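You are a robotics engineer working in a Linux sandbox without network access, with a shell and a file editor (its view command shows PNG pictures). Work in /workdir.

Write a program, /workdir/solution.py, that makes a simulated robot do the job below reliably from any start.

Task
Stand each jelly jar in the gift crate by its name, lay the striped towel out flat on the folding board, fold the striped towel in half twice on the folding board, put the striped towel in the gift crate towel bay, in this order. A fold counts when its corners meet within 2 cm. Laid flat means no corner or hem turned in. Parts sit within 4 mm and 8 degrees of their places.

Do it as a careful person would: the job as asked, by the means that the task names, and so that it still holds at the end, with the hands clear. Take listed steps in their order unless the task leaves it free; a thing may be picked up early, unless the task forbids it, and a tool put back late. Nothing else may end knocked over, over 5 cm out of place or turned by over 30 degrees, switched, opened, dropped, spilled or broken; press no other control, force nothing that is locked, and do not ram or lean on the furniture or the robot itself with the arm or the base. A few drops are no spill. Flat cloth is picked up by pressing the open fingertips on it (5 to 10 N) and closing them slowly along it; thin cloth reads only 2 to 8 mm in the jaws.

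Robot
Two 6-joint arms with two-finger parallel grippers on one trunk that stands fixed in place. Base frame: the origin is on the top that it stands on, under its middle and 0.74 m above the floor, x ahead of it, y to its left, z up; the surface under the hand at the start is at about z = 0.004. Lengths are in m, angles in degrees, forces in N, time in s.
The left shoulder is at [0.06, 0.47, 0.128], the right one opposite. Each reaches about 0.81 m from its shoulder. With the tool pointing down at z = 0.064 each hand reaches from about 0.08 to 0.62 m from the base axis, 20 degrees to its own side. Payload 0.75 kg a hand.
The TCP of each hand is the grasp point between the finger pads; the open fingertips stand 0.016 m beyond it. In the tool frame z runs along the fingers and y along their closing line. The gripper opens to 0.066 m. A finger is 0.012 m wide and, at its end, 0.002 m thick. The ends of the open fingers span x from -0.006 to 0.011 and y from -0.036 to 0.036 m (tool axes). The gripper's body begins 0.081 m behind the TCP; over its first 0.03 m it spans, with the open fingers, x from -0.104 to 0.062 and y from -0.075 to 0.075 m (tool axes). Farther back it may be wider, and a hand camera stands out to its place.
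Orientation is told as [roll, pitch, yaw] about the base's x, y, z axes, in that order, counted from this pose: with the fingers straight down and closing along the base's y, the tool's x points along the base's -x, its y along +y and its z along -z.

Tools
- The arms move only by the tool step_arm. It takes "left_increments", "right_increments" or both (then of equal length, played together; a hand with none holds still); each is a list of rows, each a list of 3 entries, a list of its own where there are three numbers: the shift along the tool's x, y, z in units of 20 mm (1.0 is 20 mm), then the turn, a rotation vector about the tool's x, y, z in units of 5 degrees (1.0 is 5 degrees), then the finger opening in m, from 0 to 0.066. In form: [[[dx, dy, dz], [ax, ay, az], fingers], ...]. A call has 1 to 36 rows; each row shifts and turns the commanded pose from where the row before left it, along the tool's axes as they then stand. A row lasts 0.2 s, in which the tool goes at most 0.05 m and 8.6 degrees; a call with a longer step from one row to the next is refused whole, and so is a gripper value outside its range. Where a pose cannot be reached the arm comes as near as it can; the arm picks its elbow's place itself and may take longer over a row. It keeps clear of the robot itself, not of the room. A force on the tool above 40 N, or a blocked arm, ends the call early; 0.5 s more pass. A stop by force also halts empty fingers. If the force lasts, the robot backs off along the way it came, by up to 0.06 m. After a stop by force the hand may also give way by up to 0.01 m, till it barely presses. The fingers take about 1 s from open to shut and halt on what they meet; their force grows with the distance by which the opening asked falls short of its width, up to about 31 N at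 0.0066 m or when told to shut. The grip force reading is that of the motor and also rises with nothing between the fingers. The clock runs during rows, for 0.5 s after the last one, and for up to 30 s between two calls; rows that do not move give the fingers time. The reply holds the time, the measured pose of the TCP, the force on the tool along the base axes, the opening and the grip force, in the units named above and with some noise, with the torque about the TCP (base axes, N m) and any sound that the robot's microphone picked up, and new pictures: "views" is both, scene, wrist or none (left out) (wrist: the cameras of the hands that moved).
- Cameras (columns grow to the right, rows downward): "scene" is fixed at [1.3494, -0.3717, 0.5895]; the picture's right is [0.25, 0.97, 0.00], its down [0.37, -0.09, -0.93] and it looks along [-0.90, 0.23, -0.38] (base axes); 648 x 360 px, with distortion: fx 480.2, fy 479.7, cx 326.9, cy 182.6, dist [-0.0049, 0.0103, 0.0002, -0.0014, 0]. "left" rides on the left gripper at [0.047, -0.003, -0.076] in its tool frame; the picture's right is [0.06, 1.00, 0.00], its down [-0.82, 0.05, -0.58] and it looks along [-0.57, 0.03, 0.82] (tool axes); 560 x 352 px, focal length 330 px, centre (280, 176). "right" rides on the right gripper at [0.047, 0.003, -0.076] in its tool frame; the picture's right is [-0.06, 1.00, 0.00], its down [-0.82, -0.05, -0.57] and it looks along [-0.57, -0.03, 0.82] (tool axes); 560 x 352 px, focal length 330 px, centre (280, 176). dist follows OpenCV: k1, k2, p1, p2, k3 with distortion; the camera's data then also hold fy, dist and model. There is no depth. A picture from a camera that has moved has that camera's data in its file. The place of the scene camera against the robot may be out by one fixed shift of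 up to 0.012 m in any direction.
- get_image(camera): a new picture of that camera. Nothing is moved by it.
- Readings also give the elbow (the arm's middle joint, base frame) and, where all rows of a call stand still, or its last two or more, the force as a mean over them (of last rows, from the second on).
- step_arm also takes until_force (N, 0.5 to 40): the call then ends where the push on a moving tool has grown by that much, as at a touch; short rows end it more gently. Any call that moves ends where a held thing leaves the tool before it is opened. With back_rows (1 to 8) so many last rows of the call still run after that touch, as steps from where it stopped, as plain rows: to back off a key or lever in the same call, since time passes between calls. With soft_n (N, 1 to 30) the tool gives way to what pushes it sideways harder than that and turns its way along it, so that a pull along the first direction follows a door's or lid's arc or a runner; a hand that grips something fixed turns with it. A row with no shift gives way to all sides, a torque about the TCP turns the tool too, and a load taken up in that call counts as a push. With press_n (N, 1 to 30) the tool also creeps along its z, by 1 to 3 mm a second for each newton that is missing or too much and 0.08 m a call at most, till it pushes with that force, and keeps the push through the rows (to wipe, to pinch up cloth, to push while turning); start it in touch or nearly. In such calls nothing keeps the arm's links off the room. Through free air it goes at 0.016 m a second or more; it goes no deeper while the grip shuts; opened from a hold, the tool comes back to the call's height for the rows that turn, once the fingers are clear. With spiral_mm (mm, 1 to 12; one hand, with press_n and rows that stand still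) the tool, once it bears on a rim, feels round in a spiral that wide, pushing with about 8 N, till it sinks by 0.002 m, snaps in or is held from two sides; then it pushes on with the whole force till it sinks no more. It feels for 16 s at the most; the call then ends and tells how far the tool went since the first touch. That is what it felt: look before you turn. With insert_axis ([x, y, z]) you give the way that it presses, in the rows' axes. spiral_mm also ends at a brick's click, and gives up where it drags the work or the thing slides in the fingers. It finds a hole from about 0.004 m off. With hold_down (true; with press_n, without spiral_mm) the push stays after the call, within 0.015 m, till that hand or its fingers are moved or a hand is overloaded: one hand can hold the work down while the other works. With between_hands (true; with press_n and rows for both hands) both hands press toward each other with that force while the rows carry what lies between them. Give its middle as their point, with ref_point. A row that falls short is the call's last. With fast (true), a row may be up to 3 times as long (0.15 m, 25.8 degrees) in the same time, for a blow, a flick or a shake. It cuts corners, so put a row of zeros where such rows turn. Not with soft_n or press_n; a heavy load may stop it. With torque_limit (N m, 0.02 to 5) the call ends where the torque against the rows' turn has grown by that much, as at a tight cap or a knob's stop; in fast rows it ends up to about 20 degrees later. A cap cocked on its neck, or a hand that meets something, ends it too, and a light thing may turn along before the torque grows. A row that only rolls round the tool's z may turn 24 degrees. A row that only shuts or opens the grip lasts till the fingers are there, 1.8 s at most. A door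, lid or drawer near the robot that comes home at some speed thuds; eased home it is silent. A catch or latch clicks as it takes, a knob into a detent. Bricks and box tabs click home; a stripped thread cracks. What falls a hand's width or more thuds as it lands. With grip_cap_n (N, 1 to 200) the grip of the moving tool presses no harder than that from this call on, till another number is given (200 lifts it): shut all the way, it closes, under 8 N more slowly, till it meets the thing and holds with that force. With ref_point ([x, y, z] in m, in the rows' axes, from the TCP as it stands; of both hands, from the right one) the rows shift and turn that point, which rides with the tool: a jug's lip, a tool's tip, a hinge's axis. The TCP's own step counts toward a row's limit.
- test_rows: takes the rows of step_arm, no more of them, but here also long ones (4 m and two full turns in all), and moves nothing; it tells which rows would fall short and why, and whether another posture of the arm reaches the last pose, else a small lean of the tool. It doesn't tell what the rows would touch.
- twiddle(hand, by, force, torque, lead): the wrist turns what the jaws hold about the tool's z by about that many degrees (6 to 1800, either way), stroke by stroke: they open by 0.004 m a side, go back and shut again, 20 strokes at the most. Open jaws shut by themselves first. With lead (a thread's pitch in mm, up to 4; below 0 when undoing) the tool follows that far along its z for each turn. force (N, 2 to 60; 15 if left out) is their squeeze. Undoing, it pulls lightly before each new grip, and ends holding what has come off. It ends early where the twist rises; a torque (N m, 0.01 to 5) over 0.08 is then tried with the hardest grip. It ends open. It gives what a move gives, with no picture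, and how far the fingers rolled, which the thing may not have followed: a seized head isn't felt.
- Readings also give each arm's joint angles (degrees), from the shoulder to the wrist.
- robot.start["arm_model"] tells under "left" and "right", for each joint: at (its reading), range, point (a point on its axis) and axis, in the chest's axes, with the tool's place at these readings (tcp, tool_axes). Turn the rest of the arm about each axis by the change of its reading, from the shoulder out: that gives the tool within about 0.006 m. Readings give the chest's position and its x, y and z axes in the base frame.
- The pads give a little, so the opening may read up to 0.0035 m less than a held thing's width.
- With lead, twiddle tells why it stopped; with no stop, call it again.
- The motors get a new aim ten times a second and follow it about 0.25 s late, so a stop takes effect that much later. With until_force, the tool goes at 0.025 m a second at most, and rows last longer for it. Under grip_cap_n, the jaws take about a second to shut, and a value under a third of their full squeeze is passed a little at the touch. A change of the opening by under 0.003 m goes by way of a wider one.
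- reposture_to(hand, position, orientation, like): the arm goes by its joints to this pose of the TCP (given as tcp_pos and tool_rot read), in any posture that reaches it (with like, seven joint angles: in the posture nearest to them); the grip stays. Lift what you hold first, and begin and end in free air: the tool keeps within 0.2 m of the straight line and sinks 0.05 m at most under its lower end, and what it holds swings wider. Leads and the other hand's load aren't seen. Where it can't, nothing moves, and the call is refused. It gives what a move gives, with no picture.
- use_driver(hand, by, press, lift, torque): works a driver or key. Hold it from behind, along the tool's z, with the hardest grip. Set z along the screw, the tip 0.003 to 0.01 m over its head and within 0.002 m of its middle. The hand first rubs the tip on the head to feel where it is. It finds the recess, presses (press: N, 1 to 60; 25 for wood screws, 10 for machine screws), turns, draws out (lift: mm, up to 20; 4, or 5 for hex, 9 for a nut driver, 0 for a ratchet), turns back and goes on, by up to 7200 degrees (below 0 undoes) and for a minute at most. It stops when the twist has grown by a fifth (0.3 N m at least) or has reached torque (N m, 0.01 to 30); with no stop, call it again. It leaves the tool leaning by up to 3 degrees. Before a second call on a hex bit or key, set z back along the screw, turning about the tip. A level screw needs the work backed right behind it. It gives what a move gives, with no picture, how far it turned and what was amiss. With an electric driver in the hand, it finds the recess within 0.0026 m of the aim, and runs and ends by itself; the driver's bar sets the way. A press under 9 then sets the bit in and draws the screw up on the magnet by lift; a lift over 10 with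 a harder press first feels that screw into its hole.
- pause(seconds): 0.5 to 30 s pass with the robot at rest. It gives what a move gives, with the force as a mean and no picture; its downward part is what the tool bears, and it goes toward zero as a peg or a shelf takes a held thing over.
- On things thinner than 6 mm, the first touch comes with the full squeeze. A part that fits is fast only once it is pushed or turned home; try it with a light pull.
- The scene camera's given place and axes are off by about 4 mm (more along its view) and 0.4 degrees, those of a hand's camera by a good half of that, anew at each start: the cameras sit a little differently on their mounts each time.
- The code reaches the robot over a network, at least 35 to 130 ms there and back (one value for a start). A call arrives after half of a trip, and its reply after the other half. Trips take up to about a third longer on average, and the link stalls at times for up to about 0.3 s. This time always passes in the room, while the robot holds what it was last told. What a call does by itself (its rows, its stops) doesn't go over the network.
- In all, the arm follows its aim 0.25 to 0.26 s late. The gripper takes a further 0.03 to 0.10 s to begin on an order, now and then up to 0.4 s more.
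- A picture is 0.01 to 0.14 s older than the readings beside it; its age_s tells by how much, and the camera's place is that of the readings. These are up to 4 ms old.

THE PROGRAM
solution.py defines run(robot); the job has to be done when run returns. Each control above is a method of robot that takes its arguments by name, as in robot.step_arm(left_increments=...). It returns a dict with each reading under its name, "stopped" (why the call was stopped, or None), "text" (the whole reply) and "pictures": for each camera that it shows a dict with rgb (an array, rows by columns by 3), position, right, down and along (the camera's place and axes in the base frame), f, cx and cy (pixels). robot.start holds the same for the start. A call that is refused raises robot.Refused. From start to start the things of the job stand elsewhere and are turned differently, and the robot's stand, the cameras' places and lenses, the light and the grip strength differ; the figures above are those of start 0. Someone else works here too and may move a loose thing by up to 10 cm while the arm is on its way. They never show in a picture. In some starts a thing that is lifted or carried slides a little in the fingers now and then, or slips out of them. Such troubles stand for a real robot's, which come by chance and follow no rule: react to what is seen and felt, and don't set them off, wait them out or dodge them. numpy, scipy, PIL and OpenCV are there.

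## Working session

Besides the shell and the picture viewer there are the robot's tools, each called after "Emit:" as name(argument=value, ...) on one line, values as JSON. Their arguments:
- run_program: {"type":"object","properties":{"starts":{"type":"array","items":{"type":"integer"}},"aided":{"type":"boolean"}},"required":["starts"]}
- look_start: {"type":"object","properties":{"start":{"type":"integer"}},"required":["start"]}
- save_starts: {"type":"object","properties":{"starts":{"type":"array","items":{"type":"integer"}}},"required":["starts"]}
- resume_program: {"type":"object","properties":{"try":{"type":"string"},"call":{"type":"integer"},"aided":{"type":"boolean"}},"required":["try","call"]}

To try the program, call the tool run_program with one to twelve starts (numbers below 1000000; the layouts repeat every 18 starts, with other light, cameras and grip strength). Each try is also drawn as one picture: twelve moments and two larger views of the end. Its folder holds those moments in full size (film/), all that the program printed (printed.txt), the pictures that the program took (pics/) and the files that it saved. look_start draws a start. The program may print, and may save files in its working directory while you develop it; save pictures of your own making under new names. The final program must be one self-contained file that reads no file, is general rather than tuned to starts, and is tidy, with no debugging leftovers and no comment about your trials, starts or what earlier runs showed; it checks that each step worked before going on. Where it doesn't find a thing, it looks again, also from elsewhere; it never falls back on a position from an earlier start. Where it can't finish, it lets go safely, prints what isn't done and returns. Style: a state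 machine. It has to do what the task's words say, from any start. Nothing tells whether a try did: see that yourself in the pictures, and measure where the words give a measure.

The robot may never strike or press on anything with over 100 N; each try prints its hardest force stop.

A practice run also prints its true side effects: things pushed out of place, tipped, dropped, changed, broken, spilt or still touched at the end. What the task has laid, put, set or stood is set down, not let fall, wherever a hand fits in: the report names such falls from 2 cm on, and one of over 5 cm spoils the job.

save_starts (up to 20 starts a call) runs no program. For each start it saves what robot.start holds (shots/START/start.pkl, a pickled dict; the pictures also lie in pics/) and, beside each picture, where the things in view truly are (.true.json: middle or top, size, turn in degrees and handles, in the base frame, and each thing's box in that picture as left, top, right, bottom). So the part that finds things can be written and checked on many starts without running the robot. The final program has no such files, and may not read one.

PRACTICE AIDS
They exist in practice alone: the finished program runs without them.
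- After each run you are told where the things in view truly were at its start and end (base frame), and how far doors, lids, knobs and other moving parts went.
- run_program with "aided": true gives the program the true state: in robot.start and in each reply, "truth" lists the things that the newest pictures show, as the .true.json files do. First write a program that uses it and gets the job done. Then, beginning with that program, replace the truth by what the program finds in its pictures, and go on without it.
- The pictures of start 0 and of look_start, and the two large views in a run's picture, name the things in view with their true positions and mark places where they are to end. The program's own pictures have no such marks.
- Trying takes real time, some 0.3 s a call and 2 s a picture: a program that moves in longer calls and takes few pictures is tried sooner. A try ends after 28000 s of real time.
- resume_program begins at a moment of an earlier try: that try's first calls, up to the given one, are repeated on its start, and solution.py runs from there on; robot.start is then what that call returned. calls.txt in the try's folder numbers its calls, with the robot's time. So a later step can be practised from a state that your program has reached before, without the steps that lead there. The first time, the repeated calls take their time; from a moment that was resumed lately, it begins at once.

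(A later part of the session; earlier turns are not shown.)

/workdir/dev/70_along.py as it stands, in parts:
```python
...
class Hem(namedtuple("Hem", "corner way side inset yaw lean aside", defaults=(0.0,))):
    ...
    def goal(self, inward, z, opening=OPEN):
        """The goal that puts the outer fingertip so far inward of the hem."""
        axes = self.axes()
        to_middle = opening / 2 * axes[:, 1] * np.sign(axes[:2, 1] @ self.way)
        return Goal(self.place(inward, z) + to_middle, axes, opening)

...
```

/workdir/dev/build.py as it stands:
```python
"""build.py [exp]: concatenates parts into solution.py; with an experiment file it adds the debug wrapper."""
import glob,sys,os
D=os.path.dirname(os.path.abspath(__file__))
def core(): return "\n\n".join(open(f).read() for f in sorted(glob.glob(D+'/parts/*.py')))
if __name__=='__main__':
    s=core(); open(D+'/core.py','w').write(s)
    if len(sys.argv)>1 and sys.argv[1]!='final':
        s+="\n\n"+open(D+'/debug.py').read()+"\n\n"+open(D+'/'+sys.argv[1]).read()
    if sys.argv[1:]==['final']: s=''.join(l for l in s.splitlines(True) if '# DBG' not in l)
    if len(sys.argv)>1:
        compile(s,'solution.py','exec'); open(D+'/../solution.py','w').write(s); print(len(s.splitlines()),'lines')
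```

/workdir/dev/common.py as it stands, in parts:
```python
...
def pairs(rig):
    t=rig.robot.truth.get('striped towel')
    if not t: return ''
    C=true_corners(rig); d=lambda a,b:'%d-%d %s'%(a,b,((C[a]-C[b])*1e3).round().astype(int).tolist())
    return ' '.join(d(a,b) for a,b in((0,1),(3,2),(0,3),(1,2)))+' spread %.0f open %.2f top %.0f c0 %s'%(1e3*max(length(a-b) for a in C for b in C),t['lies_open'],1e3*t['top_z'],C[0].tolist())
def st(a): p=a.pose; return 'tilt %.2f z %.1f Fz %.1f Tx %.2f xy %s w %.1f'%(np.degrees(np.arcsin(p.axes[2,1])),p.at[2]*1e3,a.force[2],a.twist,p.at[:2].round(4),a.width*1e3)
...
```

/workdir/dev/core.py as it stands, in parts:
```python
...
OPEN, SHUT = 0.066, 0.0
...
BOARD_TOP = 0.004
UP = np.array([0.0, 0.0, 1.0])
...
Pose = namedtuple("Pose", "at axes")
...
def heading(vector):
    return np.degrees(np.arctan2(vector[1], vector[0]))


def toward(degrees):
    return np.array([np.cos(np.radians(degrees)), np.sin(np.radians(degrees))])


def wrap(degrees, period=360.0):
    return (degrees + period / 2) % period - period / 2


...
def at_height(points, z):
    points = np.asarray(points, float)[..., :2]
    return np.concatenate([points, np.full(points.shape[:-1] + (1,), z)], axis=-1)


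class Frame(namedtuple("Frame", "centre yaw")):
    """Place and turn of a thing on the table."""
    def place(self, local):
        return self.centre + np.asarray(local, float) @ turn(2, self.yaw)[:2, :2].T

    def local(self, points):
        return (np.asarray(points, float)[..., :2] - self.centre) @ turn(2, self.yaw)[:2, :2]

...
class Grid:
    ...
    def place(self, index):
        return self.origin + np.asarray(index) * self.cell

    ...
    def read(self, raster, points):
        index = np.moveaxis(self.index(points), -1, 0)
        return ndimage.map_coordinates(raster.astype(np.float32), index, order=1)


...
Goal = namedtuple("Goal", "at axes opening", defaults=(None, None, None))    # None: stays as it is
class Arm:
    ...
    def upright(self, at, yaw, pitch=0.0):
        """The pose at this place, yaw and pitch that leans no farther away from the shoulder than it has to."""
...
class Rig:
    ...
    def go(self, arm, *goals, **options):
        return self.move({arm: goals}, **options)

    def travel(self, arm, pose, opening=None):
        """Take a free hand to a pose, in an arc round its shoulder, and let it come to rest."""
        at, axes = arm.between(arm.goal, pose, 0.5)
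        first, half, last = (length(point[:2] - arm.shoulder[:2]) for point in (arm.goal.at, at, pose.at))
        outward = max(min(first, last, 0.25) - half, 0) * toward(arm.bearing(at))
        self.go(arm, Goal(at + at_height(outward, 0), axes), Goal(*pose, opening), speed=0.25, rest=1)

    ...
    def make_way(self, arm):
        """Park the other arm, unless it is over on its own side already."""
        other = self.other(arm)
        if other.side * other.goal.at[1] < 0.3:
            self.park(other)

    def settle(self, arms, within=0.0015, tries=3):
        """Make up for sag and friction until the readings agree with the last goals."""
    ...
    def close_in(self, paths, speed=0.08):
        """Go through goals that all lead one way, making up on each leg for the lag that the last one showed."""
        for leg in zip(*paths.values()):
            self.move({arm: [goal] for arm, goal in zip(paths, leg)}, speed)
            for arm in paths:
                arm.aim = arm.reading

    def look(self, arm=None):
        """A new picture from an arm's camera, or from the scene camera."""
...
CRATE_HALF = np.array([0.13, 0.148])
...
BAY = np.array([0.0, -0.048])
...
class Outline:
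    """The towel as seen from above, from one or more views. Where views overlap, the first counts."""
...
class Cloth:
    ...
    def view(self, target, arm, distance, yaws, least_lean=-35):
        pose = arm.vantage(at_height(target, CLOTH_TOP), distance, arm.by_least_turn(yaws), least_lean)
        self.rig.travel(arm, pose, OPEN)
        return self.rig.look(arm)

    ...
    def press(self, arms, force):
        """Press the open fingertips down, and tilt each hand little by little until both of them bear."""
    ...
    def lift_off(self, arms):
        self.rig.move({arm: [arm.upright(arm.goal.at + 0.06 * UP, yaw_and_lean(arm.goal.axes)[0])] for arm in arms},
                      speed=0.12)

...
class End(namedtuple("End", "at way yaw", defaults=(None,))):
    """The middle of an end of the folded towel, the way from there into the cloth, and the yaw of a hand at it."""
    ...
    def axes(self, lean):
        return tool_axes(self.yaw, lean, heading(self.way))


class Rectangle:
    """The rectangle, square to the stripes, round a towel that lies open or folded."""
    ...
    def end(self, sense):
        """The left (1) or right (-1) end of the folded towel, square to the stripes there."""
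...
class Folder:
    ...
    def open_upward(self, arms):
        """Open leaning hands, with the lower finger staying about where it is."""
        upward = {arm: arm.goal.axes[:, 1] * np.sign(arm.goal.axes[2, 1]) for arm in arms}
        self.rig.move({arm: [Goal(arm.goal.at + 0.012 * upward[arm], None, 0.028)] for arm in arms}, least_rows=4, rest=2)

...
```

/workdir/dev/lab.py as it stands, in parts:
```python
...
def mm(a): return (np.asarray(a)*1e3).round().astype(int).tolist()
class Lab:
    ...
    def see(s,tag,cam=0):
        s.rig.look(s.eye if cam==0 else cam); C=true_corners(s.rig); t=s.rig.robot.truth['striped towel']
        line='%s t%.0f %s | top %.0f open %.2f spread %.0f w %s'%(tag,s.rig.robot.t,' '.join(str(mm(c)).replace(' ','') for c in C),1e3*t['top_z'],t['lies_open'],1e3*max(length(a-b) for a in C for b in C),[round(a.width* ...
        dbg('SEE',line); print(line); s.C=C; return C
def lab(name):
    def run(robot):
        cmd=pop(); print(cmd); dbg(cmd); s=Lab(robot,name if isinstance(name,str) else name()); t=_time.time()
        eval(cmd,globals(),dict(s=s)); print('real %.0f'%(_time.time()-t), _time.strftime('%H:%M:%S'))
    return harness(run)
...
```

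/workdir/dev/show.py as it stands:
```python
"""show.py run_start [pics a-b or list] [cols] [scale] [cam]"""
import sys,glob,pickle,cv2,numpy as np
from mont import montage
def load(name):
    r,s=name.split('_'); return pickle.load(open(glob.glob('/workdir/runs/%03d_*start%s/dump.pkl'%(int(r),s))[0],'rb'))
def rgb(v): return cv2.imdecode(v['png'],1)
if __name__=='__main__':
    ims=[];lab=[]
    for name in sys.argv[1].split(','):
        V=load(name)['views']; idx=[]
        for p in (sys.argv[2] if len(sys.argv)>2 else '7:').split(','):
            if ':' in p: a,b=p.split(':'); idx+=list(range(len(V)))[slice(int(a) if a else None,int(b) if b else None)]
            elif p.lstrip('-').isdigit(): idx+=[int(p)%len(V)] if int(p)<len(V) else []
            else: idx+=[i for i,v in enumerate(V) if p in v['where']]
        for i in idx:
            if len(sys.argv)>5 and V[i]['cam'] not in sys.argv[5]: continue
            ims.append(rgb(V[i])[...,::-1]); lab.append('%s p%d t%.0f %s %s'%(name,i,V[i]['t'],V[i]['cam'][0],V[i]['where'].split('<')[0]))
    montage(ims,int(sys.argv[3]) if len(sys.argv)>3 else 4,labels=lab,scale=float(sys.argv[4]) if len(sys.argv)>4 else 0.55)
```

```bash
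cd /workdir/dev; cat parts/60_spread.py; cat parts/40_outline.py; cat parts/00_head.py; cat ../runs/063*/calls.txt | awk 'NR>225' | cut -c1-100 | head -90
```

```text
# ---------------------------------------------------------------- spreading the towel

def edge_grip(way):
    """How to grip a corner so as to gather the start of its edge that leads about this way."""
    def grip(tip):
        edges = [toward(heading(tip.long_edge) + angle) for angle in (0, 90, 180, 270)]
        along = max(edges, key=lambda edge: edge @ way)
        return corner_grip(tip, along if tip.flaw < 35 and along @ way > 0.85 else way)
    return grip


class End(namedtuple("End", "at way yaw", defaults=(None,))):
    """The middle of an end of the folded towel, the way from there into the cloth, and the yaw of a hand at it."""

    @property
    def side(self):
        return toward(heading(self.way) + 90)

    def place(self, inward):
        return self.at + inward * self.way

    def axes(self, lean):
        return tool_axes(self.yaw, lean, heading(self.way))


class Rectangle:
    """The rectangle, square to the stripes, round a towel that lies open or folded."""

    def __init__(self, outline):
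        yaw = wrap(outline.stripes(outline.points.mean(axis=0), 0.3)[0] - 90, 180)
        low, high = np.percentile(Frame(np.zeros(2), yaw).local(outline.points), [0.2, 99.8], axis=0)
        self.outline = outline
        self.frame, self.size = Frame(Frame(np.zeros(2), yaw).place((low + high) / 2), yaw), high - low
        self.corners = self.frame.corners(self.size / 2)        # from near right round to near left
        self.across, self.along = toward(yaw), toward(yaw + 90)
        tips = outline.tips()
        self.tips = [min(tips, key=lambda tip: length(tip.at - corner)) for corner in self.corners]
        self.gaps = np.array([length(tip.at - corner) for tip, corner in zip(self.tips, self.corners)])
        points, true_edge = outline.border()
        self.border = self.frame.local(points)
        self.dents = (self.size / 2 - abs(self.border)).min(axis=1)
        self.share, self.whole = outline.area / TOWEL.prod(), true_edge.mean() > 0.97

    def is_flat(self):
        """Whether it is the whole towel, with no corner or hem turned in."""
        return (self.whole and self.share > 0.955 and max(self.gaps.max(), self.dents.max()) < 0.012
                and (abs(self.size - TOWEL) < 0.01).all())

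    def end(self, sense):
        """The left (1) or right (-1) end of the folded towel, square to the stripes there."""
        near = self.frame.place([0, sense * (self.size[1] / 2 - 0.04)])
        frame = Frame(near, self.frame.yaw + wrap(self.outline.stripes(near, 0.05)[0] - 90 - self.frame.yaw, 180))
        across, along = frame.local(self.outline.points).T
        middle = np.percentile(across[abs(along) < 0.025], 99.5) - TOWEL[0] / 4
        beyond = np.percentile(sense * along[abs(across - middle) < 0.015], 99.7)
        return End(frame.place([middle, sense * beyond]), -sense * toward(frame.yaw + 90))

    def worse_side(self):
        """1 if the far long edge is the more turned in, -1 if the near one."""
        return np.sign(self.border[self.dents.argmax(), 0])

    def margin(self, frame, half):
        """How far it stays inside another rectangle."""
        return (half - abs(frame.local(self.corners))).min()


class Spreader:
    """Gets the towel from a heap to flat, one handling at a time.

    However the towel hangs, its lowest point is a corner, and hung from that one it is the opposite corner.
    Held by those two and laid down it makes a triangle, which shows a third one. Held by a long edge it
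    hangs, and lies, flat.
    """

    DIAGONAL = length(TOWEL)
    TIP_GRIP = 0.045        # of each edge, gathered by a pinch across a corner

    def __init__(self, cloth):
        self.cloth, self.rig, self.board = cloth, cloth.rig, cloth.board
        self.tried = []     # places of the tips that gave no hold
        self.draws = 0      # since it was last laid down
        self.relays = 0     # since it was last hung up
        self.place = Frame(self.board.place([np.clip(0.28 - self.board.centre[0], -0.012, 0), 0.008]), self.board.yaw)

    def hang(self, tip):
        """Lift the towel by this tip with the right hand. Returns how far it hangs down, or None."""
        cloth, right = self.cloth, self.rig.right
        if not cloth.take({right: (tip, tip_grip)}):
            self.tried.append(tip.at)
            return None
        self.tried, self.relays, inward = [], 0, heading(tip.inward)
        easy = min((90, -90), key=lambda way: abs(wrap(way - inward)))
        if not cloth.carry({right: [(*right.goal.at[:2], 0.12, inward), (0.3, -0.4, 0.33, inward), (0.29, -0.42, 0.455, easy)]}):
            cloth.put_down([right])
            return None
        self.rig.go(right, Goal(), rest=3)
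        return np.clip(Hanging(self.rig.look(), [right.pose.at]).length, 0.26, 0.39)

    def hand_over(self, hang):
        """Brush the hanging towel over the board so that its lowest tip trails, and take that with the left hand."""
        cloth, (left, right) = self.cloth, self.rig.arms
        x, y = 0.23, min(self.board.centre[1] + 0.19, 0.03)
        run = 0.27 + 0.65 * (hang - 0.25)
        path = [(0.0, max(hang + 0.03, 0.4)), (0.0, hang + 0.02), (0.12, hang - 0.035), (0.25, hang - 0.15), (run, 0.08)]
        if cloth.carry({right: [(x, y - gone, z, 90) for gone, z in path]}):
            self.rig.go(right, Goal(None, tool_axes(yaw_and_lean(right.goal.axes)[0], 25, 90)))
            expected = np.array([x, y - 0.07])
            for _ in range(2):
                tips = cloth.overview(expected, left, 0.28, (-90,), -10).tips()
                tips = [tip for tip in tips if length(tip.at - expected) < 0.13 and tip.inward[1] < -0.3
                        and tip.at[1] > y - run + 0.17 and cloth.pinch_pose(left, tip_grip(tip))]
                if tips and cloth.take({left: (max(tips, key=lambda tip: tip.at[1] - tip.flaw / 4000), tip_grip)}):
                    return cloth.holds(right)
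        return False

    def lay(self, holds, sense, depth, end):
        """Lay what hangs `depth` below both hands toward +x (1) or -x (-1), till the hands are at x = `end`.

        `holds` gives each hand's y and the heading of its ridge.
        """
        start = 0.145 if sense > 0 else min(end + depth + 0.08, 0.48)
        here = np.mean([arm.goal.at[0] for arm in holds])
        rise = [(here, max(0.12, self.rig.left.goal.at[2])), ((here + start) / 2, depth + 0.05), (start, depth + 0.04)]
        descent = [(start + 0.04 * (end - start), depth + 0.02), (start + 0.3 * (end - start), depth - 0.025),
                   (end - sense * 0.025, 0.035), (end, 0.013)]
        for path in (rise, descent):
            held = self.cloth.carry({arm: [(x, y, z, ridge) for x, z in path] for arm, (y, ridge) in holds.items()})
            if not held:
                return False
            self.rig.settle(list(holds), 0.003, 1)
            self.rig.look()  # DBG
        return True

    def open_diagonal(self):
        """Lay the towel as a triangle, trade the right corner for the long edge's other end, and lay it flat."""
        cloth, (left, right) = self.cloth, self.rig.arms
        end, span = self.board.centre[1] + 0.165, self.DIAGONAL - 0.08
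        if not cloth.carry({left: [(0.28, end, z, -90) for z in (0.14, 0.28)],
                            right: [(0.28, end - 0.21, z, 90) for z in (0.14, 0.28)]}):
            return False
        cloth.carry({right: [(0.28, end - 0.25, 0.28, 90)]}, 0.1)
        taut = self.rig.go(right, cloth.held(right, np.array([0.28, end - span, 0.28]), 90), until_force=12)
        holds = {left: (end, -90), right: (right.goal.at[1] + (0.015 if taut else 0), 90)}
        dbg('STRETCH', taut, end - holds[right][0], left.width, right.width)  # DBG
        # The flap whose long edge leads from the left hand has to come to lie on top.
        sense = -1 if Hanging(self.rig.look(), [left.pose.at, right.pose.at]).stripes > 0 else 1
        x = 0.19 if sense < 0 else 0.41
        if not self.lay(holds, sense, 0.21, x) or end - holds[right][0] < span - 0.06:
            return False
        cloth.release([right])
        expected = np.array([x - sense * 0.19, end - 0.25])
        for _ in range(2):
            tips = cloth.overview(np.array([0.3, end - 0.24]), distance=0.4).tips()
            tips = [tip for tip in tips if length(tip.at - expected) < 0.1]
            apex = min(tips, key=lambda tip: tip.flaw + 500 * length(tip.at - expected), default=None)
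            dbg('APEX', sense, expected, apex)  # DBG
            if apex is None:
                break
            if cloth.take({right: (apex, edge_grip(toward(heading(left.goal.at[:2] - apex.at) - 90 * sense)))}):
                return self.lay_flat(-sense, by_tip=True)
        return False

    def lay_flat(self, sense, by_tip=False):
        """Lay the towel by the long edge that the hands hold, somewhat beyond its place.

        Sliding it back from there draws out the hem, which tends to come down turned under.
        """
        cloth, (left, right) = self.cloth, self.rig.arms
        x, y = self.place.centre
        holds = {arm: (y + arm.side * (TOWEL[1] / 2 - 0.018), -90 * arm.side) for arm in (left, right)}
        if by_tip:
            holds[left] = (y + TOWEL[1] / 2 - self.TIP_GRIP, -90 - 35 * sense)
        depth = TOWEL[0] - (self.TIP_GRIP if by_tip else cloth.GATHERED)
        if not self.lay(holds, sense, depth, max(x + sense * (depth - TOWEL[0] / 2 + 0.085), 0.135)):
            return False
        cloth.release([left, right])
        self.draws = 0
        return True

    def draw(self, box, side, beyond):
        """Draw the open towel by the corners of one long edge, and them apart, to so far beyond its place."""
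        left, right = self.rig.arms
        tips = dict(zip((right, left), (box.tips[1], box.tips[2]) if side > 0 else (box.tips[0], box.tips[3])))
        spots = {arm: box.frame.local(tip.at) - [side * 0.018, arm.side * 0.02] for arm, tip in tips.items()}
        end = side * (box.size[0] / 2 + beyond - 0.012)
        targets = {arm: self.place.place([end, spot[1] + arm.side * 0.012]) for arm, spot in spots.items()}
        nearest = np.array([0.125, -np.inf])     # to the pole
        self.draws += 1
        return self.cloth.drag({arm: box.frame.place(spot) for arm, spot in spots.items()},
                               {arm: np.maximum(target, nearest) for arm, target in targets.items()})

    def smooth(self, box):
        """Take a turned-in edge out past the board's rim, which combs it open as the towel is drawn back."""
        astray = self.place.local(box.frame.centre)[0]
        if abs(astray) > 0.02 if box.is_flat() else box.worse_side() * astray > 0.035:
            return self.draw(box, -np.sign(astray), 0.0)
        return self.draw(box, box.worse_side(), 0.065)

    def doubt(self, tip):
        return tip.flaw + 60 * sum(length(tip.at - at) < 0.03 for at in self.tried)

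    def open_edge(self, tips):
        """The best pair of corners that show a whole long edge across the board, with the sense to lay it in."""
        left, right = self.rig.arms
        choices = []
        for a in tips:
            for b in tips:
                along = unit(a.at - b.at)
                across = toward(heading(along) - 90) * np.sign(a.inward @ toward(heading(along) - 90))
                fits = (0.28 < length(a.at - b.at) < 0.38 and along[1] > 0.6 and b.inward @ across > 0.2
                        and a.long_edge @ along < -0.8 and b.long_edge @ along > 0.8)
                wanted = {left: (a, edge_grip(across)), right: (b, edge_grip(across))}
                if fits and all(self.cloth.pinch_pose(arm, grip(tip)) for arm, (tip, grip) in wanted.items()):
                    choices.append((self.doubt(a) + self.doubt(b), wanted, -int(np.sign(across[0]))))
        return min((choice for choice in choices if choice[0] < 110), key=lambda choice: choice[0], default=[None] * 3)[1:]

    def handle(self, outline):
        """Do the most useful thing to the towel as it lies. Returns its rectangle if it is flat on the board already."""
        cloth, (left, right) = self.cloth, self.rig.arms
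        tips, share = outline.tips(), outline.area / TOWEL.prod()
        dbg('HANDLE', round(share, 2), [(t.at, round(t.flaw)) for t in tips])  # DBG
        if share > 0.72:
            box = Rectangle(outline)
            dbg('OPEN', box.frame, box.size, np.round(box.gaps, 3), 'dent %.3f' % box.dents.max(), box.worse_side(), box.whole, pairs(self.rig))  # DBG
            astray = length(box.corners - self.place.corners(box.size / 2)).max()
            if box.is_flat() and astray < 0.03 and box.margin(self.board, BOARD_HALF) > 0.002:
                self.draws = self.relays = 0
                return box
            nearly = share > 0.82 and box.gaps.max() < 0.04 and self.draws < 3
            if (nearly or box.is_flat() and self.draws < 6) and abs(box.frame.yaw) < 25 and self.smooth(box):
                return None
        wanted, sense = self.open_edge(tips if share > 0.62 and self.relays < 2 else [])
        if wanted:
            self.relays += 1
            if not cloth.take(wanted):
                self.tried += [tip.at for tip, _ in wanted.values()]
            elif not self.lay_flat(sense):
                cloth.put_down([left, right])
            return None
        tips = [tip for tip in tips if cloth.pinch_pose(right, tip_grip(tip))]
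        if not tips:
            raise Trouble("no corner of the towel is in reach")
        middle = outline.points.mean(axis=0)
        hang = self.hang(min(tips, key=lambda tip: self.doubt(tip) - 500 * length(tip.at - middle)))
        dbg('HANG', hang)  # DBG
        if hang and not (self.hand_over(hang) and self.open_diagonal()):
            cloth.put_down([left, right])
        return None
# ---------------------------------------------------------------- seeing the towel

# A point of the outline that sticks out. `flaw` tells in degrees how far it is from a true corner of the
# towel, which is square and has one edge, the long one, along the stripes.
Tip = namedtuple("Tip", "at inward angle flaw long_edge")


def finger_mask(views):
    """The pixels that the open fingers cover: those that are dark in all these views of one hand."""
    dark = np.max([view.rgb.max(axis=2) for view in views], axis=0) < 95
    return cv2.dilate(cv2.morphologyEx(np.uint8(dark), cv2.MORPH_OPEN, disc(2)), disc(5)) > 0


def biggest_part(mask, counted):
    """The connected part of a mask that has the most counted cells, without holes."""
    parts, count = ndimage.label(mask)
    if not count:
        return np.zeros(mask.shape, bool)
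    return ndimage.binary_fill_holes(parts == 1 + np.bincount(parts[counted], minlength=2)[1:].argmax())


def stripes_in(rgb, where):
    """Heading of the stripes in a raster, and how well they agree on it (0 to 1)."""
    whiteness = ndimage.gaussian_filter(np.minimum((rgb[..., 0] + 4) / (rgb[..., 2] + 4), 1), 1.0)
    along_rows, along_columns = (slope[where] for slope in np.gradient(whiteness))
    slopes = (along_rows + 1j * along_columns) ** 2
    return np.degrees(np.angle(slopes.sum())) / 2 + 90, abs(slopes.sum()) / max(abs(slopes).sum(), 1e-9)


class Hanging:
    """The towel as the scene camera sees it hang from the hands, on the upright plane (y, z) through them."""

    def __init__(self, view, hands):
        middle = np.mean(hands, axis=0)
        grid = Grid((middle[1], middle[2] / 2 + 0.02), (0.2, middle[2] / 2), 0.002)
        points = np.insert(grid.points(), 0, middle[0], axis=-1)
        self.rgb = view.colours(view.project(points))
        red, green, blue = np.moveaxis(ndimage.gaussian_filter(self.rgb, (1, 1, 0)), -1, 0)
        before_pole = abs(unit((points - view.at)[..., :2]) @ [view.at[1], -view.at[0]]) < 0.022
        blue = (blue > np.where(before_pole, 1.9, 1.15) * red + 6) & (blue > green)
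        joined = cv2.morphologyEx(np.uint8(blue), cv2.MORPH_CLOSE, disc(7)) > 0
        self.mask = joined & biggest_part(cv2.dilate(np.uint8(joined), disc(13)), blue)
        y, z = grid.place(np.argwhere(self.mask)).T
        self.length = middle[2] - z.min(initial=middle[2]) + 0.012         # with the white hem
        self.sag = middle[2] - z[abs(y - middle[1]) < 0.015].max(initial=0.0)
        self.stripes = wrap(stripes_in(self.rgb, cv2.erode(np.uint8(self.mask), disc(5)) > 0)[0], 180)


class Outline:
    """The towel as seen from above, from one or more views. Where views overlap, the first counts."""

    def __init__(self, views, centre, half=0.35, z=BOARD_TOP + 0.002, cell=0.001):
        self.grid = Grid(centre, half, cell)
        self.rgb = np.zeros(self.grid.shape + (3,), np.float32)
        self.seen = np.zeros(self.grid.shape, bool)
        for view in views:
            pixels = view.project(at_height(self.grid.points(), z)).astype(np.float32)
            free = np.pad(np.ones(np.subtract(view.rgb.shape[:2], 4), np.uint8), 2)
            if view.arm and view.opening != SHUT:
                free[view.arm.fingers] = 0
            new = (cv2.remap(free, pixels, None, cv2.INTER_NEAREST) > 0) & ~self.seen
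            self.rgb[new] = view.colours(pixels)[new]
            self.seen |= new
        red, green, blue = np.moveaxis(self.rgb + 4, -1, 0)
        self.blue = self.seen & (blue > 1.25 * red) & (blue > 1.05 * green) & (blue > 35)
        self.blue = cv2.morphologyEx(np.uint8(self.blue), cv2.MORPH_OPEN, disc(1)) > 0
        from_blue = ndimage.distance_transform_edt(~self.blue) * cell
        table = (from_blue > 0.01) & (from_blue < 0.04) & is_table(self.rgb)
        palest_table = np.percentile((blue / red)[table], 98) if table.sum() > 50 else 0.0
        white = self.seen & (blue > max(0.76, palest_table + 0.05) * red) & (blue > 70)
        cloth = np.uint8(self.blue | (white & (from_blue < 0.01)))
        cloth = cv2.morphologyEx(cloth, cv2.MORPH_CLOSE, disc(round(0.003 / cell)))
        self.mask = biggest_part(cloth, self.blue)
        self.area = self.mask.sum() * cell ** 2
        self.points = self.grid.place(np.argwhere(self.mask))
        self.hidden = ndimage.distance_transform_edt(self.seen) * cell     # distance to what is not seen

    def border(self):
        """The outline's points in order, and whether each is a true edge rather than the end of the view."""
        contours, _ = cv2.findContours(np.uint8(self.mask), cv2.RETR_EXTERNAL, cv2.CHAIN_APPROX_NONE)
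        index = max(contours, key=len)[:, 0, ::-1]
        return self.grid.place(index), self.hidden[tuple(index.T)] > 0.004

    def edge(self, corner, inward, along):
        """How far inward of a corner's place lies the edge that leads `along` from there. None if it is not seen."""
        steps = np.arange(-0.035, 0.03, 0.001)
        lanes = corner + np.arange(0.012, 0.085, 0.002)[:, None, None] * along + steps[:, None] * inward
        cloth, wood = (self.grid.read(mask, lanes) > 0.5 for mask in (self.mask, is_wood(self.rgb) & ~self.mask))
        found = steps[4:][np.nonzero(wood[:, :-4] & ~cloth[:, 3:-1] & cloth[:, 4:])[1]]
        return np.median(found) - 0.0005 if len(found) > 8 else None

    def stripes(self, point, radius):
        near = length(self.grid.points() - point) < radius
        return stripes_in(self.rgb, near & (cv2.erode(np.uint8(self.mask), disc(4)) > 0))

    def tips(self, radius=0.025):
        """The corners of the outline, best first."""
        if self.area < 0.001:
            return []
        points, true_edge = self.border()
        kernel = disc(round(radius / self.grid.cell)).astype(np.float32)
        cover = cv2.filter2D(np.float32(self.mask | ~self.seen), -1, kernel / kernel.sum())
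        angles = 360 * self.grid.read(cover, points)
        sharpest = ndimage.minimum_filter1d(angles, round(1.6 * radius / self.grid.cell), mode="wrap")
        tips = []
        for i in sorted(np.flatnonzero((angles == sharpest) & (angles < 155) & true_edge), key=angles.__getitem__):
            if all(length(points[i] - tip.at) > 0.02 for tip in tips):
                tips.append(self.tip(np.roll(points, -i, axis=0)))
        return sorted(tips, key=lambda tip: tip.flaw)

    def tip(self, points):
        """The tip at the first of the outline's points, from the straight lines of its two edges."""
        middles, ways, bends = [], [], []
        for side in (points[:60], points[:-61:-1]):
            away = np.maximum.accumulate(length(side - points[0]))
            edge = side[(away > 0.006) & (away < 0.036)] if away[-1] > 0.012 else side
            way, across = np.linalg.svd(edge - edge.mean(axis=0), full_matrices=False)[2]
            middles.append(edge.mean(axis=0))
            ways.append(way * np.sign(way @ (middles[-1] - points[0])))
            bends.append(np.std(edge @ across))
        angle = abs(wrap(heading(ways[0]) - heading(ways[1])))
        at = middles[0] + ways[0] * np.linalg.lstsq(np.transpose([ways[0], -ways[1]]), middles[1] - middles[0])[0][0]
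        blunt = length(at - points[0])
        at = at if blunt < 0.006 else points[0]
        inward = unit(unit(middles[0] - at) + unit(middles[1] - at))
        stripes, clear = self.stripes(at + 0.02 * inward, 0.028)
        askew = [abs(wrap(heading(way) - stripes, 180)) for way in ways]
        flaw = 0.7 * abs(angle - 90) + min(askew) + 60 * (1 - clear) + 5000 * sum(bends) + 1000 * min(blunt, 0.01)
        return Tip(at, inward, angle, flaw, ways[int(np.argmin(askew))])
"""Pack the gift crate: stand the jars by their names, spread the towel, fold it twice, put it in the bay.

Lengths are in m and angles in degrees, in the base frame. A hand's pose is the true place of the
middle of its fingertips with the tool's axes; the readings are corrected by joint offsets that are
measured on the folding board at the start.
"""
from collections import Counter, namedtuple

import cv2
import numpy as np
from scipy import ndimage
from scipy.optimize import least_squares, linear_sum_assignment
from scipy.spatial.transform import Rotation

OPEN, SHUT = 0.066, 0.0
FINGERTIP = 0.016                       # beyond the TCP
BOARD_HALF = np.array([0.158, 0.203])
BOARD_TOP = 0.004
UP = np.array([0.0, 0.0, 1.0])


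class Trouble(Exception):
    """A step did not work; the message says what was seen or felt."""
226 300.4 s step_arm
227 303.6 s step_arm
228 309.5 s step_arm
229 309.6 s get_image
230 311.1 s step_arm
231 311.2 s get_image
232 316.3 s step_arm
233 317.2 s step_arm
234 318.0 s step_arm
235 318.8 s step_arm
236 320.6 s step_arm
237 322.2 s step_arm
238 323.4 s step_arm
239 328.2 s step_arm
240 328.2 s get_image
241 333.3 s step_arm
242 334.3 s step_arm
243 335.0 s step_arm
244 335.8 s step_arm
245 337.2 s step_arm
246 337.9 s step_arm
247 339.1 s step_arm
248 343.9 s step_arm
249 343.9 s get_image
250 347.7 s step_arm
251 347.8 s get_image
252 348.8 s step_arm
253 349.5 s step_arm
254 350.3 s step_arm
255 351.7 s step_arm
256 353.0 s step_arm
257 354.4 s step_arm
258 354.4 s get_image
259 355.2 s step_arm
260 356.5 s step_arm
261 358.9 s step_arm
262 358.9 s get_image
263 362.3 s step_arm
264 362.4 s get_image
265 364.9 s step_arm
266 366.1 s step_arm
267 367.3 s step_arm
268 368.1 s step_arm
269 368.9 s step_arm
270 368.9 s get_image
271 370.7 s step_arm
272 372.1 s step_arm
273 373.5 s step_arm
274 377.1 s step_arm
275 377.1 s get_image
276 384.3 s step_arm
277 385.0 s step_arm
278 385.8 s step_arm
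279 386.6 s step_arm
280 388.1 s step_arm
281 389.3 s step_arm
282 390.5 s step_arm
283 395.8 s step_arm
284 395.9 s get_image
285 397.1 s step_arm
286 399.9 s step_arm
287 399.9 s get_image
288 404.4 s step_arm
289 408.0 s step_arm
290 408.1 s get_image
291 409.2 s step_arm
292 410.0 s step_arm
293 410.8 s step_arm
294 412.1 s step_arm
295 413.5 s step_arm
296 413.6 s get_image
297 414.4 s step_arm
298 415.5 s step_arm
299 417.9 s step_arm
300 417.9 s get_image
301 419.7 s step_arm
302 421.1 s step_arm
303 423.4 s step_arm
304 426.6 s step_arm
305 429.4 s step_arm
306 429.4 s get_image
307 432.4 s step_arm
308 436.0 s step_arm
309 436.0 s get_image
310 437.0 s step_arm
311 438.0 s step_arm
312 438.7 s step_arm
313 440.1 s step_arm
314 441.4 s step_arm
315 441.5 s get_image
```

```bash
cd /workdir/dev; grep -n "^BAY\|^CRATE\|^WALL\|^FLOOR" parts/*.py; sed -n 1,200p parts_old6/70_fold.py | sed -n '/def lift/,$p' | head -70; grep -n "def tool_axes" -A12 parts/10_geometry.py; cat x11.py | head -20
```

```text
parts/33_crate.py:4:CRATE_HALF = np.array([0.13, 0.148])
parts/33_crate.py:5:CRATE_FLOOR, HOLE_PLATE, HOLE_RADIUS = 0.006, 0.037, 0.0235
parts/33_crate.py:8:BAY = np.array([0.0, -0.048])
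26:def tool_axes(yaw, lean=0.0, way=None):
27-    """Fingers down with the camera looking toward `yaw`, then leaned to point toward `way` (or `yaw`)."""
28-    x, y = lean * toward(yaw if way is None else way)
29-    return spin([y, -x, 0]) @ turn(2, yaw) @ FINGERS_DOWN
30-
31-
32-def yaw_and_lean(axes):
33-    """The yaw of tool axes, and their lean as a vector over the table."""
34-    lean = unit(axes[:2, 2]) * np.degrees(np.arccos(np.clip(-axes[2, 2], -1, 1)))
35-    return heading(-(spin([-lean[1], lean[0], 0]) @ axes)[:, 0]), lean
36-
37-
38-def heading(vector):
exec(open('/workdir/dev/lab.py').read())
class TB:
    def __init__(s,C):
        C=C[:,:2]; c=C.mean(0); al=C[0]-C[3]+C[1]-C[2]; al=unit(al*np.sign(al[1])); s.along=al; s.across=toward(heading(al)-90); s.frame=Frame(c,heading(s.across))
def mid(s,d,opening=0.044,force=10,span=0.125,iron=False):
    rig,cloth=s.rig,s.cloth; arms=rig.arms; box=TB(s.see('start',None)); way=box.across
    s.near=[int(i) for i in sorted(np.argsort(s.C[:,0])[:2],key=lambda i:-s.C[i,1])]; s.far=[int(i) for i in sorted(np.argsort(s.C[:,0])[2:],key=lambda i:-s.C[i,1])]
    depth=(0.254-opening)/2+d; end=np.array([0.325,box.frame.centre[1]])
    steps=[(depth+0.04,depth+0.03),(depth+0.02,depth-0.005),(0.75*depth+0.005,0.72*depth),(0.04,0.035),(0.015,0.018),(0,0.014)]
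    routes={a:[at_height(end+a.side*(span-0.002)*box.along-b*way,z) for b,z in steps] for a in arms}
    ok=cloth.pinch({a:Grip(box.frame.place([-d,a.side*span]),-a.side*box.along,opening=opening,route=routes[a]) for a in arms},force)
    rig.look(s.L); s.see('pinched',s.R)
    rig.move({a:[Goal(at_height(a.goal.at,0.8*depth)),Goal(routes[a][0])] for a in arms},speed=0.1); rig.settle(arms,0.003,1); s.see('up',None)
    rig.move({a:[Goal(p) for p in routes[a][1:]] for a in arms},speed=0.1); rig.settle(arms,0.003,1); s.see('down',None)
    rig.move({a:[Goal(a.goal.at+at_height(0.014*way,0),None,0.032)] for a in arms},least_rows=3,rest=2)
    rig.move({a:[Goal(a.goal.at+0.05*UP+at_height(0.005*way,0))] for a in arms},speed=0.1)
    over(s,'laid')
def over(s,tag):
    rig=s.rig; rig.make_way(s.R); s.cloth.view(s.C[:,:2].mean(0)+[0.05,0],s.R,0.4,(90,-90)); s.see(tag,s.R); mis(s)
def mis(s): print('   mismatch',[mm(s.C[t]-s.C[l]) for t,l in zip(s.near,s.far)])
```

```bash
cd /workdir/dev; grep -n "stow\|lift" ../runs/063*/dbg.txt | grep -v lift_off | tail -14 | cut -c1-260
```

```text
362:#259 t697 close_in<scoop<lift  L2 [0.2214, -0.1077, 0.0371] [-56.0, -4.6, 2.0] F[0.5, 0.8, -5.3] w0.066 
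363:#260 t699 scoop<lift<stow  L9 [0.2196, -0.1043, 0.0359] [-57.8, -5.3, 1.9] F[2.0, -9.6, -0.5] w0.0017 
365:#261 t699 PIC53 left note<scoop<lift [[0.206, -0.28, 0.008], [0.199, -0.271, 0.007], [0.206, -0.274, 0.009], [0.198, -0.26, 0.01]] 0.24 0.041
367:#262 t703 lift<stow<run  L13 [0.243, -0.1419, 0.2125] [-27.1, -5.5, 6.2] F[2.9, -8.5, 0.2] w0.0017  left hand out of reach, approached as far as the arm can: row 11 (row 11: the arm is stretched; short by 0.01 m and 1.0 degrees)
368:#263 t703 PIC54 left note<lift<stow [[0.18, -0.189, 0.021], [0.201, -0.181, 0.005], [0.223, -0.197, 0.005], [0.189, -0.185, 0.054]] 0.13 0.208
370:#264 t708 stow<stow<run  L23 [0.5075, 0.1786, 0.1747] [-22.9, -0.1, 85.8] F[-0.6, -0.6, 4.4] w0.0014 
371:#265 t708 PIC55 scene note<stow<stow [[0.518, 0.082, 0.001], [0.409, 0.041, 0.013], [0.516, 0.112, 0.001], [0.518, 0.119, 0.007]] 0.19 0.162
373:#266 t711 stow<stow<run  L13 [0.3309, 0.1744, 0.0814] [-29.5, 0.5, 84.6] F[2.7, -1.4, 4.3] w0.0017 
374:#267 t711 PIC56 scene note<stow<stow [[0.504, 0.102, 0.057], [0.422, 0.042, 0.012], [0.53, 0.141, 0.001], [0.485, 0.138, 0.046]] 0.28 0.076
376:#268 t713 close_in<stow<stow  L4 [0.3157, 0.1705, 0.044] [-29.3, 0.6, 83.5] F[2.4, -1.7, 5.0] w0.0017  left hand out of reach, approached as far as the arm can: row 4 (row 4: joint 6 at its end (1 is at the shoulder); short by 0.014 m and 0.0 degrees)
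377:#269 t715 close_in<stow<stow  L6 [0.2809, 0.1854, 0.0373] [-22.8, -2.9, 84.2] F[4.5, -7.8, -2.5] w0.0017 
378:#270 t715 PIC57 left note<stow<stow [[0.448, 0.13, 0.027], [0.432, 0.046, 0.006], [0.484, 0.213, 0.069], [0.426, 0.153, 0.013]] 0.32 0.069
380:#271 t716 open_upward<stow<stow  L6 [0.2839, 0.1897, 0.0395] [-21.6, -4.3, 83.4] F[-1.8, 0.0, -6.2] w0.0275 
381:#272 t718 stow<stow<run  L4 [0.2684, 0.1924, 0.0702] [-22.0, -4.5, 83.7] F[-0.1, 1.7, -6.6] w0.0275 
```

```bash
cd /workdir/dev; cat > x12.py <<'EOF'
exec(open('/workdir/dev/lab.py').read())
def P(s,tag,cam):
    s.see(tag,cam); print('    ',pairs(s.rig)[:90])
def measure(s,at=None):
    o=Outline([s.rig.look(s.R)],at,z=0.011) if at is not None else None
    return Rectangle(o)
def grasp(s,end,opening,outside,lean,force,keep,tilt=True):
    rig,L=s.rig,s.L; axes=end.axes(lean); closing=axes[:,1]*np.sign(axes[:2,1]@end.way)
    at=at_height(end.place(-outside),BOARD_TOP)+opening/2*closing
    rig.travel(L,Pose(at+0.07*UP,axes),opening)
    rig.close_in({L:[Goal(at+z*UP,axes) for z in(0.03,0.016,0.007)]},0.15)
    if tilt: s.cloth.press([L],force)
    else: rig.go(L,Goal(),least_rows=5,press_n=force)
    o=L.pose.at-L.width/2*closing; print(' pressed',st(L),'outer in %.1f z %.1f'%(1e3*(o[:2]-end.at)@end.way,1e3*o[2])); rig.look(L)
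    shift=at_height(keep*opening/2*end.way,0)-opening/2*closing[2]*UP*0.5
    stop=rig.go(L,Goal(L.goal.at+shift,None,SHUT),least_rows=8,rest=2,press_n=force)
    print(' shut',st(L),'in %.1f'%(1e3*(L.pose.at[:2]-end.at)@end.way),stop); rig.look(L)
def stow(s,end,hang=0.16,lay=True):
    rig,L=s.rig,s.L; crate=Frame(s.board.place([0.035,0.385]),s.board.yaw)
    rig.go(L,*(L.upright(at_height(end.place(i),z),end.yaw) for i,z in((0.03,0.06),(0.03,0.15),(-0.03,0.24))),speed=0.1); rig.settle([L],0.004,1)
    P(s,'lifted',None); rig.look(L)
    if not lay: return
    way=toward(crate.yaw); e=End(crate.place(BAY+[0.055-CRATE_HALF[0],0]),way,crate.yaw+wrap(end.yaw-heading(end.way)))
    pose=lambda i,z,lean:Pose(at_height(e.place(i),z),e.axes(lean))
    rig.go(L,pose(hang,0.24,0),pose(hang,hang+0.035,0),speed=0.15); rig.settle([L],0.003,2)
    rig.go(L,pose(hang-0.02,hang+0.005,5),pose(0.55*hang,0.75*hang,15),speed=0.08)
    P(s,'mid',L)
    rig.close_in({L:[pose(0.035,0.065,25),pose(0.01,0.026,25)]})
    P(s,'in',L)
    s.F.open_upward([L]); rig.go(L,Goal(L.goal.at+at_height(-0.02*way,0.03)),speed=0.06); s.cloth.lift_off([L])
    s.cloth.view(crate.place(BAY),L,0.3,(0,)); P(s,'end',L); print('   bay',mm(crate.local(s.C[:,:2])-BAY))
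def hem(s,*k,lay=True,**kw):
    box=measure(s,np.array([0.25,-0.09])); print(pairs(s.rig)[:90]); end=box.end(1); end=end._replace(yaw=heading(end.way)-90)
    s.rig.make_way(s.L); grasp(s,end,*k,**kw); stow(s,end,lay=lay)
run=lab('22_11')
EOF
python build.py x12.py; cat > queue.txt <<'EOF'
hem(s,0.04,0.008,8,7,1)
hem(s,0.056,0.008,6,7,0)
EOF
```

```text
1946 lines
```

Emit:
resume_program(try="063_start11", call=275, aided=true)

```text
start 11: the program ran to its end; ended at 416 s after 27 calls; force stops 0; side effects: none; picture: runs/064_start11/film.png
truly, at the start (base frame, m): cherry jelly jar middle [0.015, 0.235, 0.032], turned 152.0 degrees; peach jelly jar middle [0.153, 0.11, 0.032], turned -51.0 degrees; grape jelly jar middle [0.081, 0.314, 0.032], turned 58.0 degrees; mint jelly jar middle [0.139, 0.228, 0.032], turned 98.0 degrees; striped towel middle [0.398, -0.468, 0.018], its own corners [[0.317, -0.56, 0.001], [0.326, -0.5, 0.001], [0.388, -0.358, 0.004], [0.419, -0.487, 0.025]], 28% lying open; folding board top [0.31, -0.145, 0.004], turned 90.0 degrees; gift crate towel bay top [0.345, 0.192, 0.006], turned 90.0 degrees; gift crate middle [0.345, 0.24, 0.021], turned 90.0 degrees
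truly, at the end (base frame, m): cherry jelly jar middle [0.254, 0.353, 0.038], turned -146.0 degrees; peach jelly jar middle [0.315, 0.355, 0.038], turned -14.0 degrees; grape jelly jar middle [0.377, 0.355, 0.038], turned 111.0 degrees; mint jelly jar middle [0.439, 0.353, 0.038], turned 130.0 degrees; striped towel middle [0.338, 0.193, 0.014], its own corners [[0.238, 0.227, 0.014], [0.268, 0.259, 0.007], [0.259, 0.254, 0.014], [0.268, 0.257, 0.014]], 25% lying open; folding board top [0.31, -0.145, 0.004], turned 90.0 degrees; gift crate towel bay top [0.345, 0.192, 0.006], turned 90.0 degrees; gift crate middle [0.345, 0.24, 0.021], turned 90.0 degrees
hem(s,0.04,0.008,8,7,1)
0-1 [-5, 9, 1] 3-2 [5, -13, 1] 0-3 [-4, 19, -2] 1-2 [6, -3, -2] spread 20 open 0.26 top 22
 pressed tilt 7.72 z 6.7 Fz 9.7 Tx 0.06 xy [ 0.2423 -0.0184] w 40.5 outer in -7.8 z 3.8
 shut tilt 7.62 z 6.8 Fz 8.5 Tx -0.16 xy [ 0.2453 -0.0385] w 6.1 in 32.4 None
lifted t399 [294,44,255] [304,53,247] [300,46,256] [304,42,251] | top 259 open 0.07 spread 16 w [3.7]
     0-1 [-10, -9, 8] 3-2 [4, -4, -5] 0-3 [-10, 2, 4] 1-2 [4, 7, -9] spread 16 open 0.07 top 25
mid t405 [342,243,134] [330,251,122] [337,252,135] [340,255,127] | top 145 open 0.16 spread 19 w [3.7]
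     0-1 [12, -8, 12] 3-2 [3, 3, -8] 0-3 [2, -12, 7] 1-2 [-7, -1, -13] spread 19 open 0.16 top 
in t408 [257,236,30] [267,257,21] [262,253,40] [269,256,35] | top 53 open 0.23 spread 25 w [3.7]
     0-1 [-10, -21, 9] 3-2 [7, 3, -5] 0-3 [-12, -20, -5] 1-2 [5, 4, -19] spread 25 open 0.23 to
end t416 [238,227,14] [268,259,7] [259,254,14] [268,257,14] | top 34 open 0.25 spread 44 w []
     0-1 [-30, -32, 7] 3-2 [9, 3, 0] 0-3 [-30, -30, 0] 1-2 [9, 5, -7] spread 44 open 0.25 top 3
   bay [[-105, 38], [-75, 71], [-84, 65], [-75, 69]]
real 135 20:15:10
```

```bash
ls /workdir/runs | tail -4
```

```text
061_start11
062_start11
063_start11
064_start11
```

```bash
cd /workdir/dev; python show.py 64_11 '0:8' 3 1.0
```

```text
(no output)
```

View /workdir/tmp/m.png

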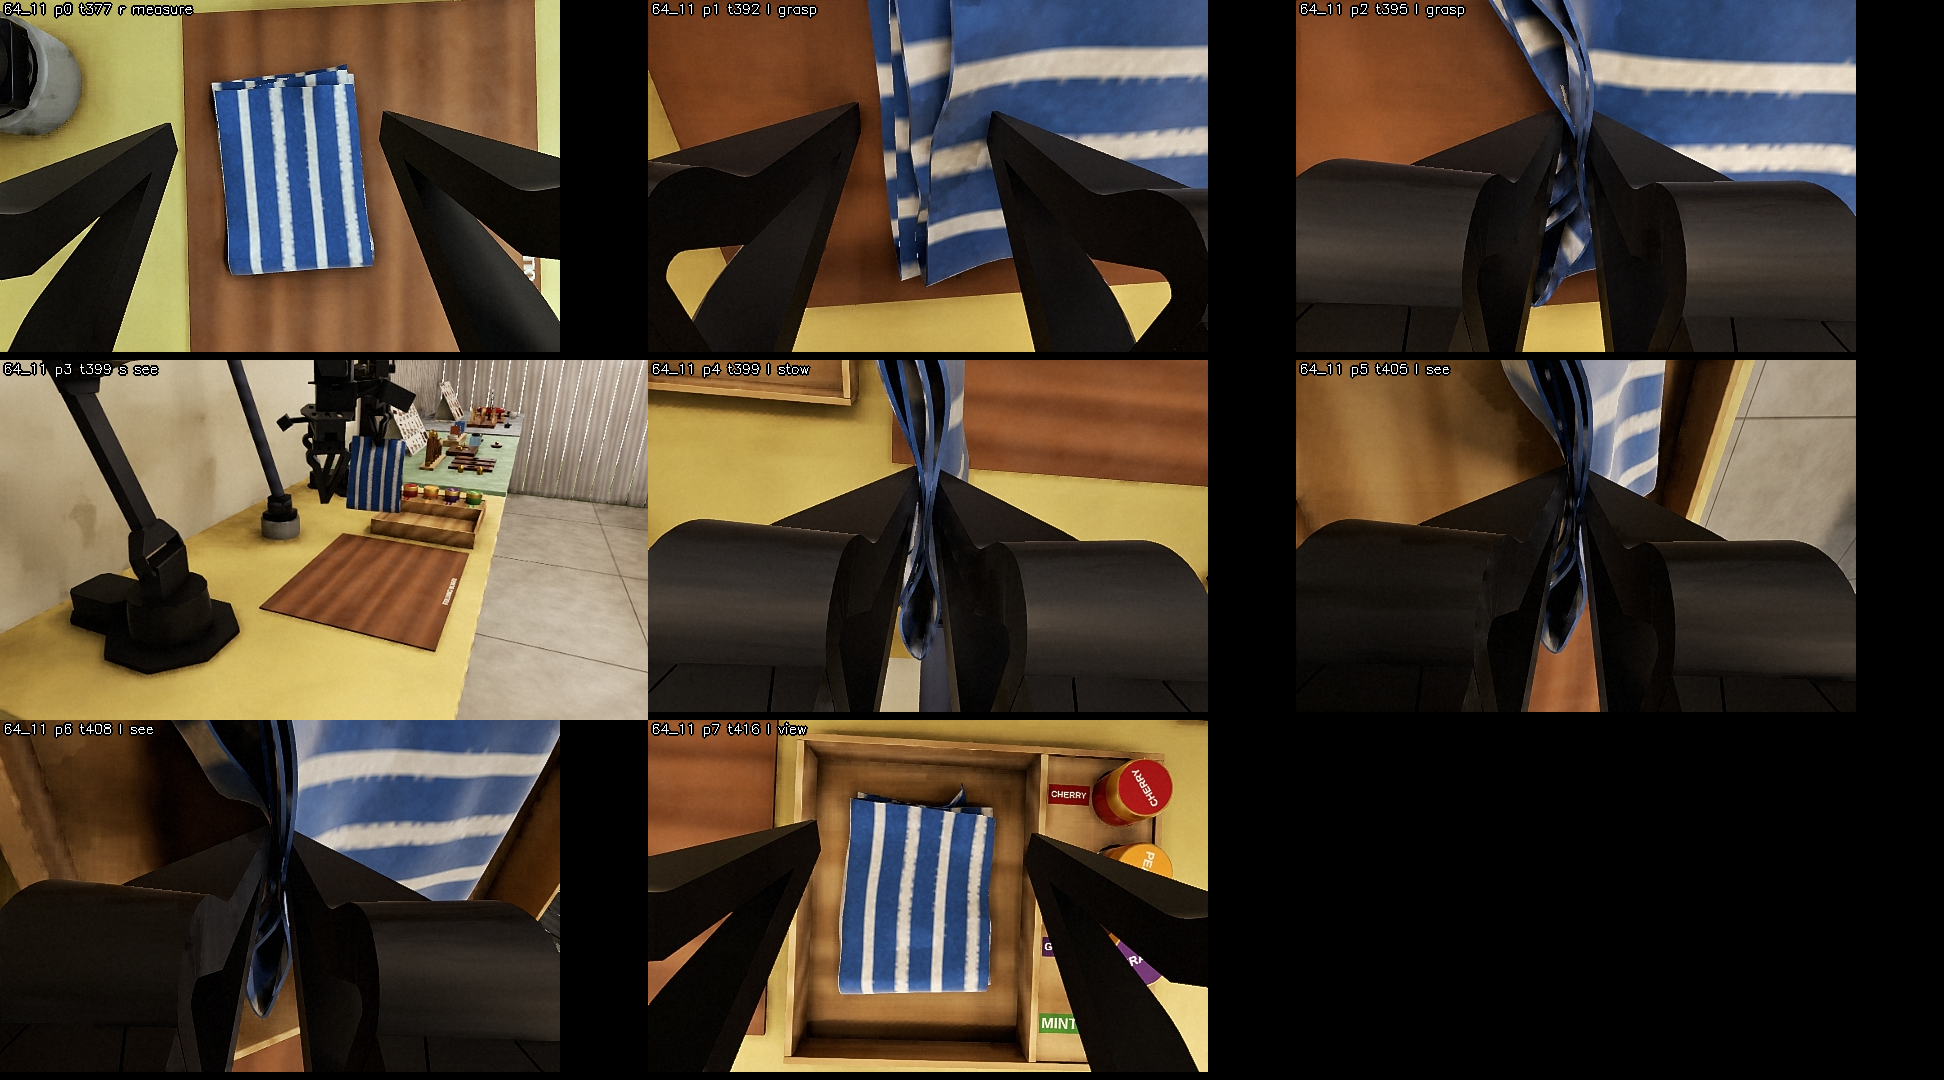

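```bash
cd /workdir/dev; python - <<'EOF'
s=open('x12.py').read()
s=s.replace("def stow(s,end,hang=0.16,lay=True):","def stow(s,end,hang=0.16,lay=25):")
s=s.replace("""    rig.go(L,pose(hang-0.02,hang+0.005,5),pose(0.55*hang,0.75*hang,15),speed=0.08)
    P(s,'mid',L)
    rig.close_in({L:[pose(0.035,0.065,25),pose(0.01,0.026,25)]})
    P(s,'in',L)
    s.F.open_upward([L]); rig.go(L,Goal(L.goal.at+at_height(-0.02*way,0.03)),speed=0.06); s.cloth.lift_off([L])
""","""    P(s,'over',L)
    rig.go(L,pose(hang-0.02,hang+0.005,0.2*lay),pose(0.55*hang,0.75*hang,0.6*lay),speed=0.08)
    P(s,'mid',L)
    rig.close_in({L:[pose(0.035,0.065,lay),pose(0.018,0.03,lay),pose(0.015,0.016,lay)]})
    P(s,'in',L); print(st(L))
    rig.go(L,Goal(L.goal.at-at_height(0.02*way,0)+0.02*np.sin(np.radians(lay))*UP,None,0.056),least_rows=7,rest=2)
    P(s,'open',L)
    s.cloth.lift_off([L])
""")
s=s.replace("def hem(s,*k,lay=True,**kw):","def hem(s,*k,lay=25,aside=0,**kw):").replace("end=end._replace(yaw=heading(end.way)-90)","end=end._replace(yaw=heading(end.way)-90,at=end.at+aside*box.across)")
s=s.replace("    if not lay: return\n","").replace("P(s,'lifted',None); rig.look(L)","P(s,'lifted',L)")
s=s.replace("""def P(s,tag,cam):
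    s.see(tag,cam); print('    ',pairs(s.rig)[:90])""","""def P(s,tag,cam):
    s.see(tag,cam)""")
open('x12.py','w').write(s)
EOF
python build.py x12.py; cat > queue.txt <<'EOF'
hem(s,0.04,0.008,8,7,1,lay=6)
hem(s,0.04,0.008,8,7,1,lay=15,aside=0.015)
EOF
```

```text
1948 lines
```

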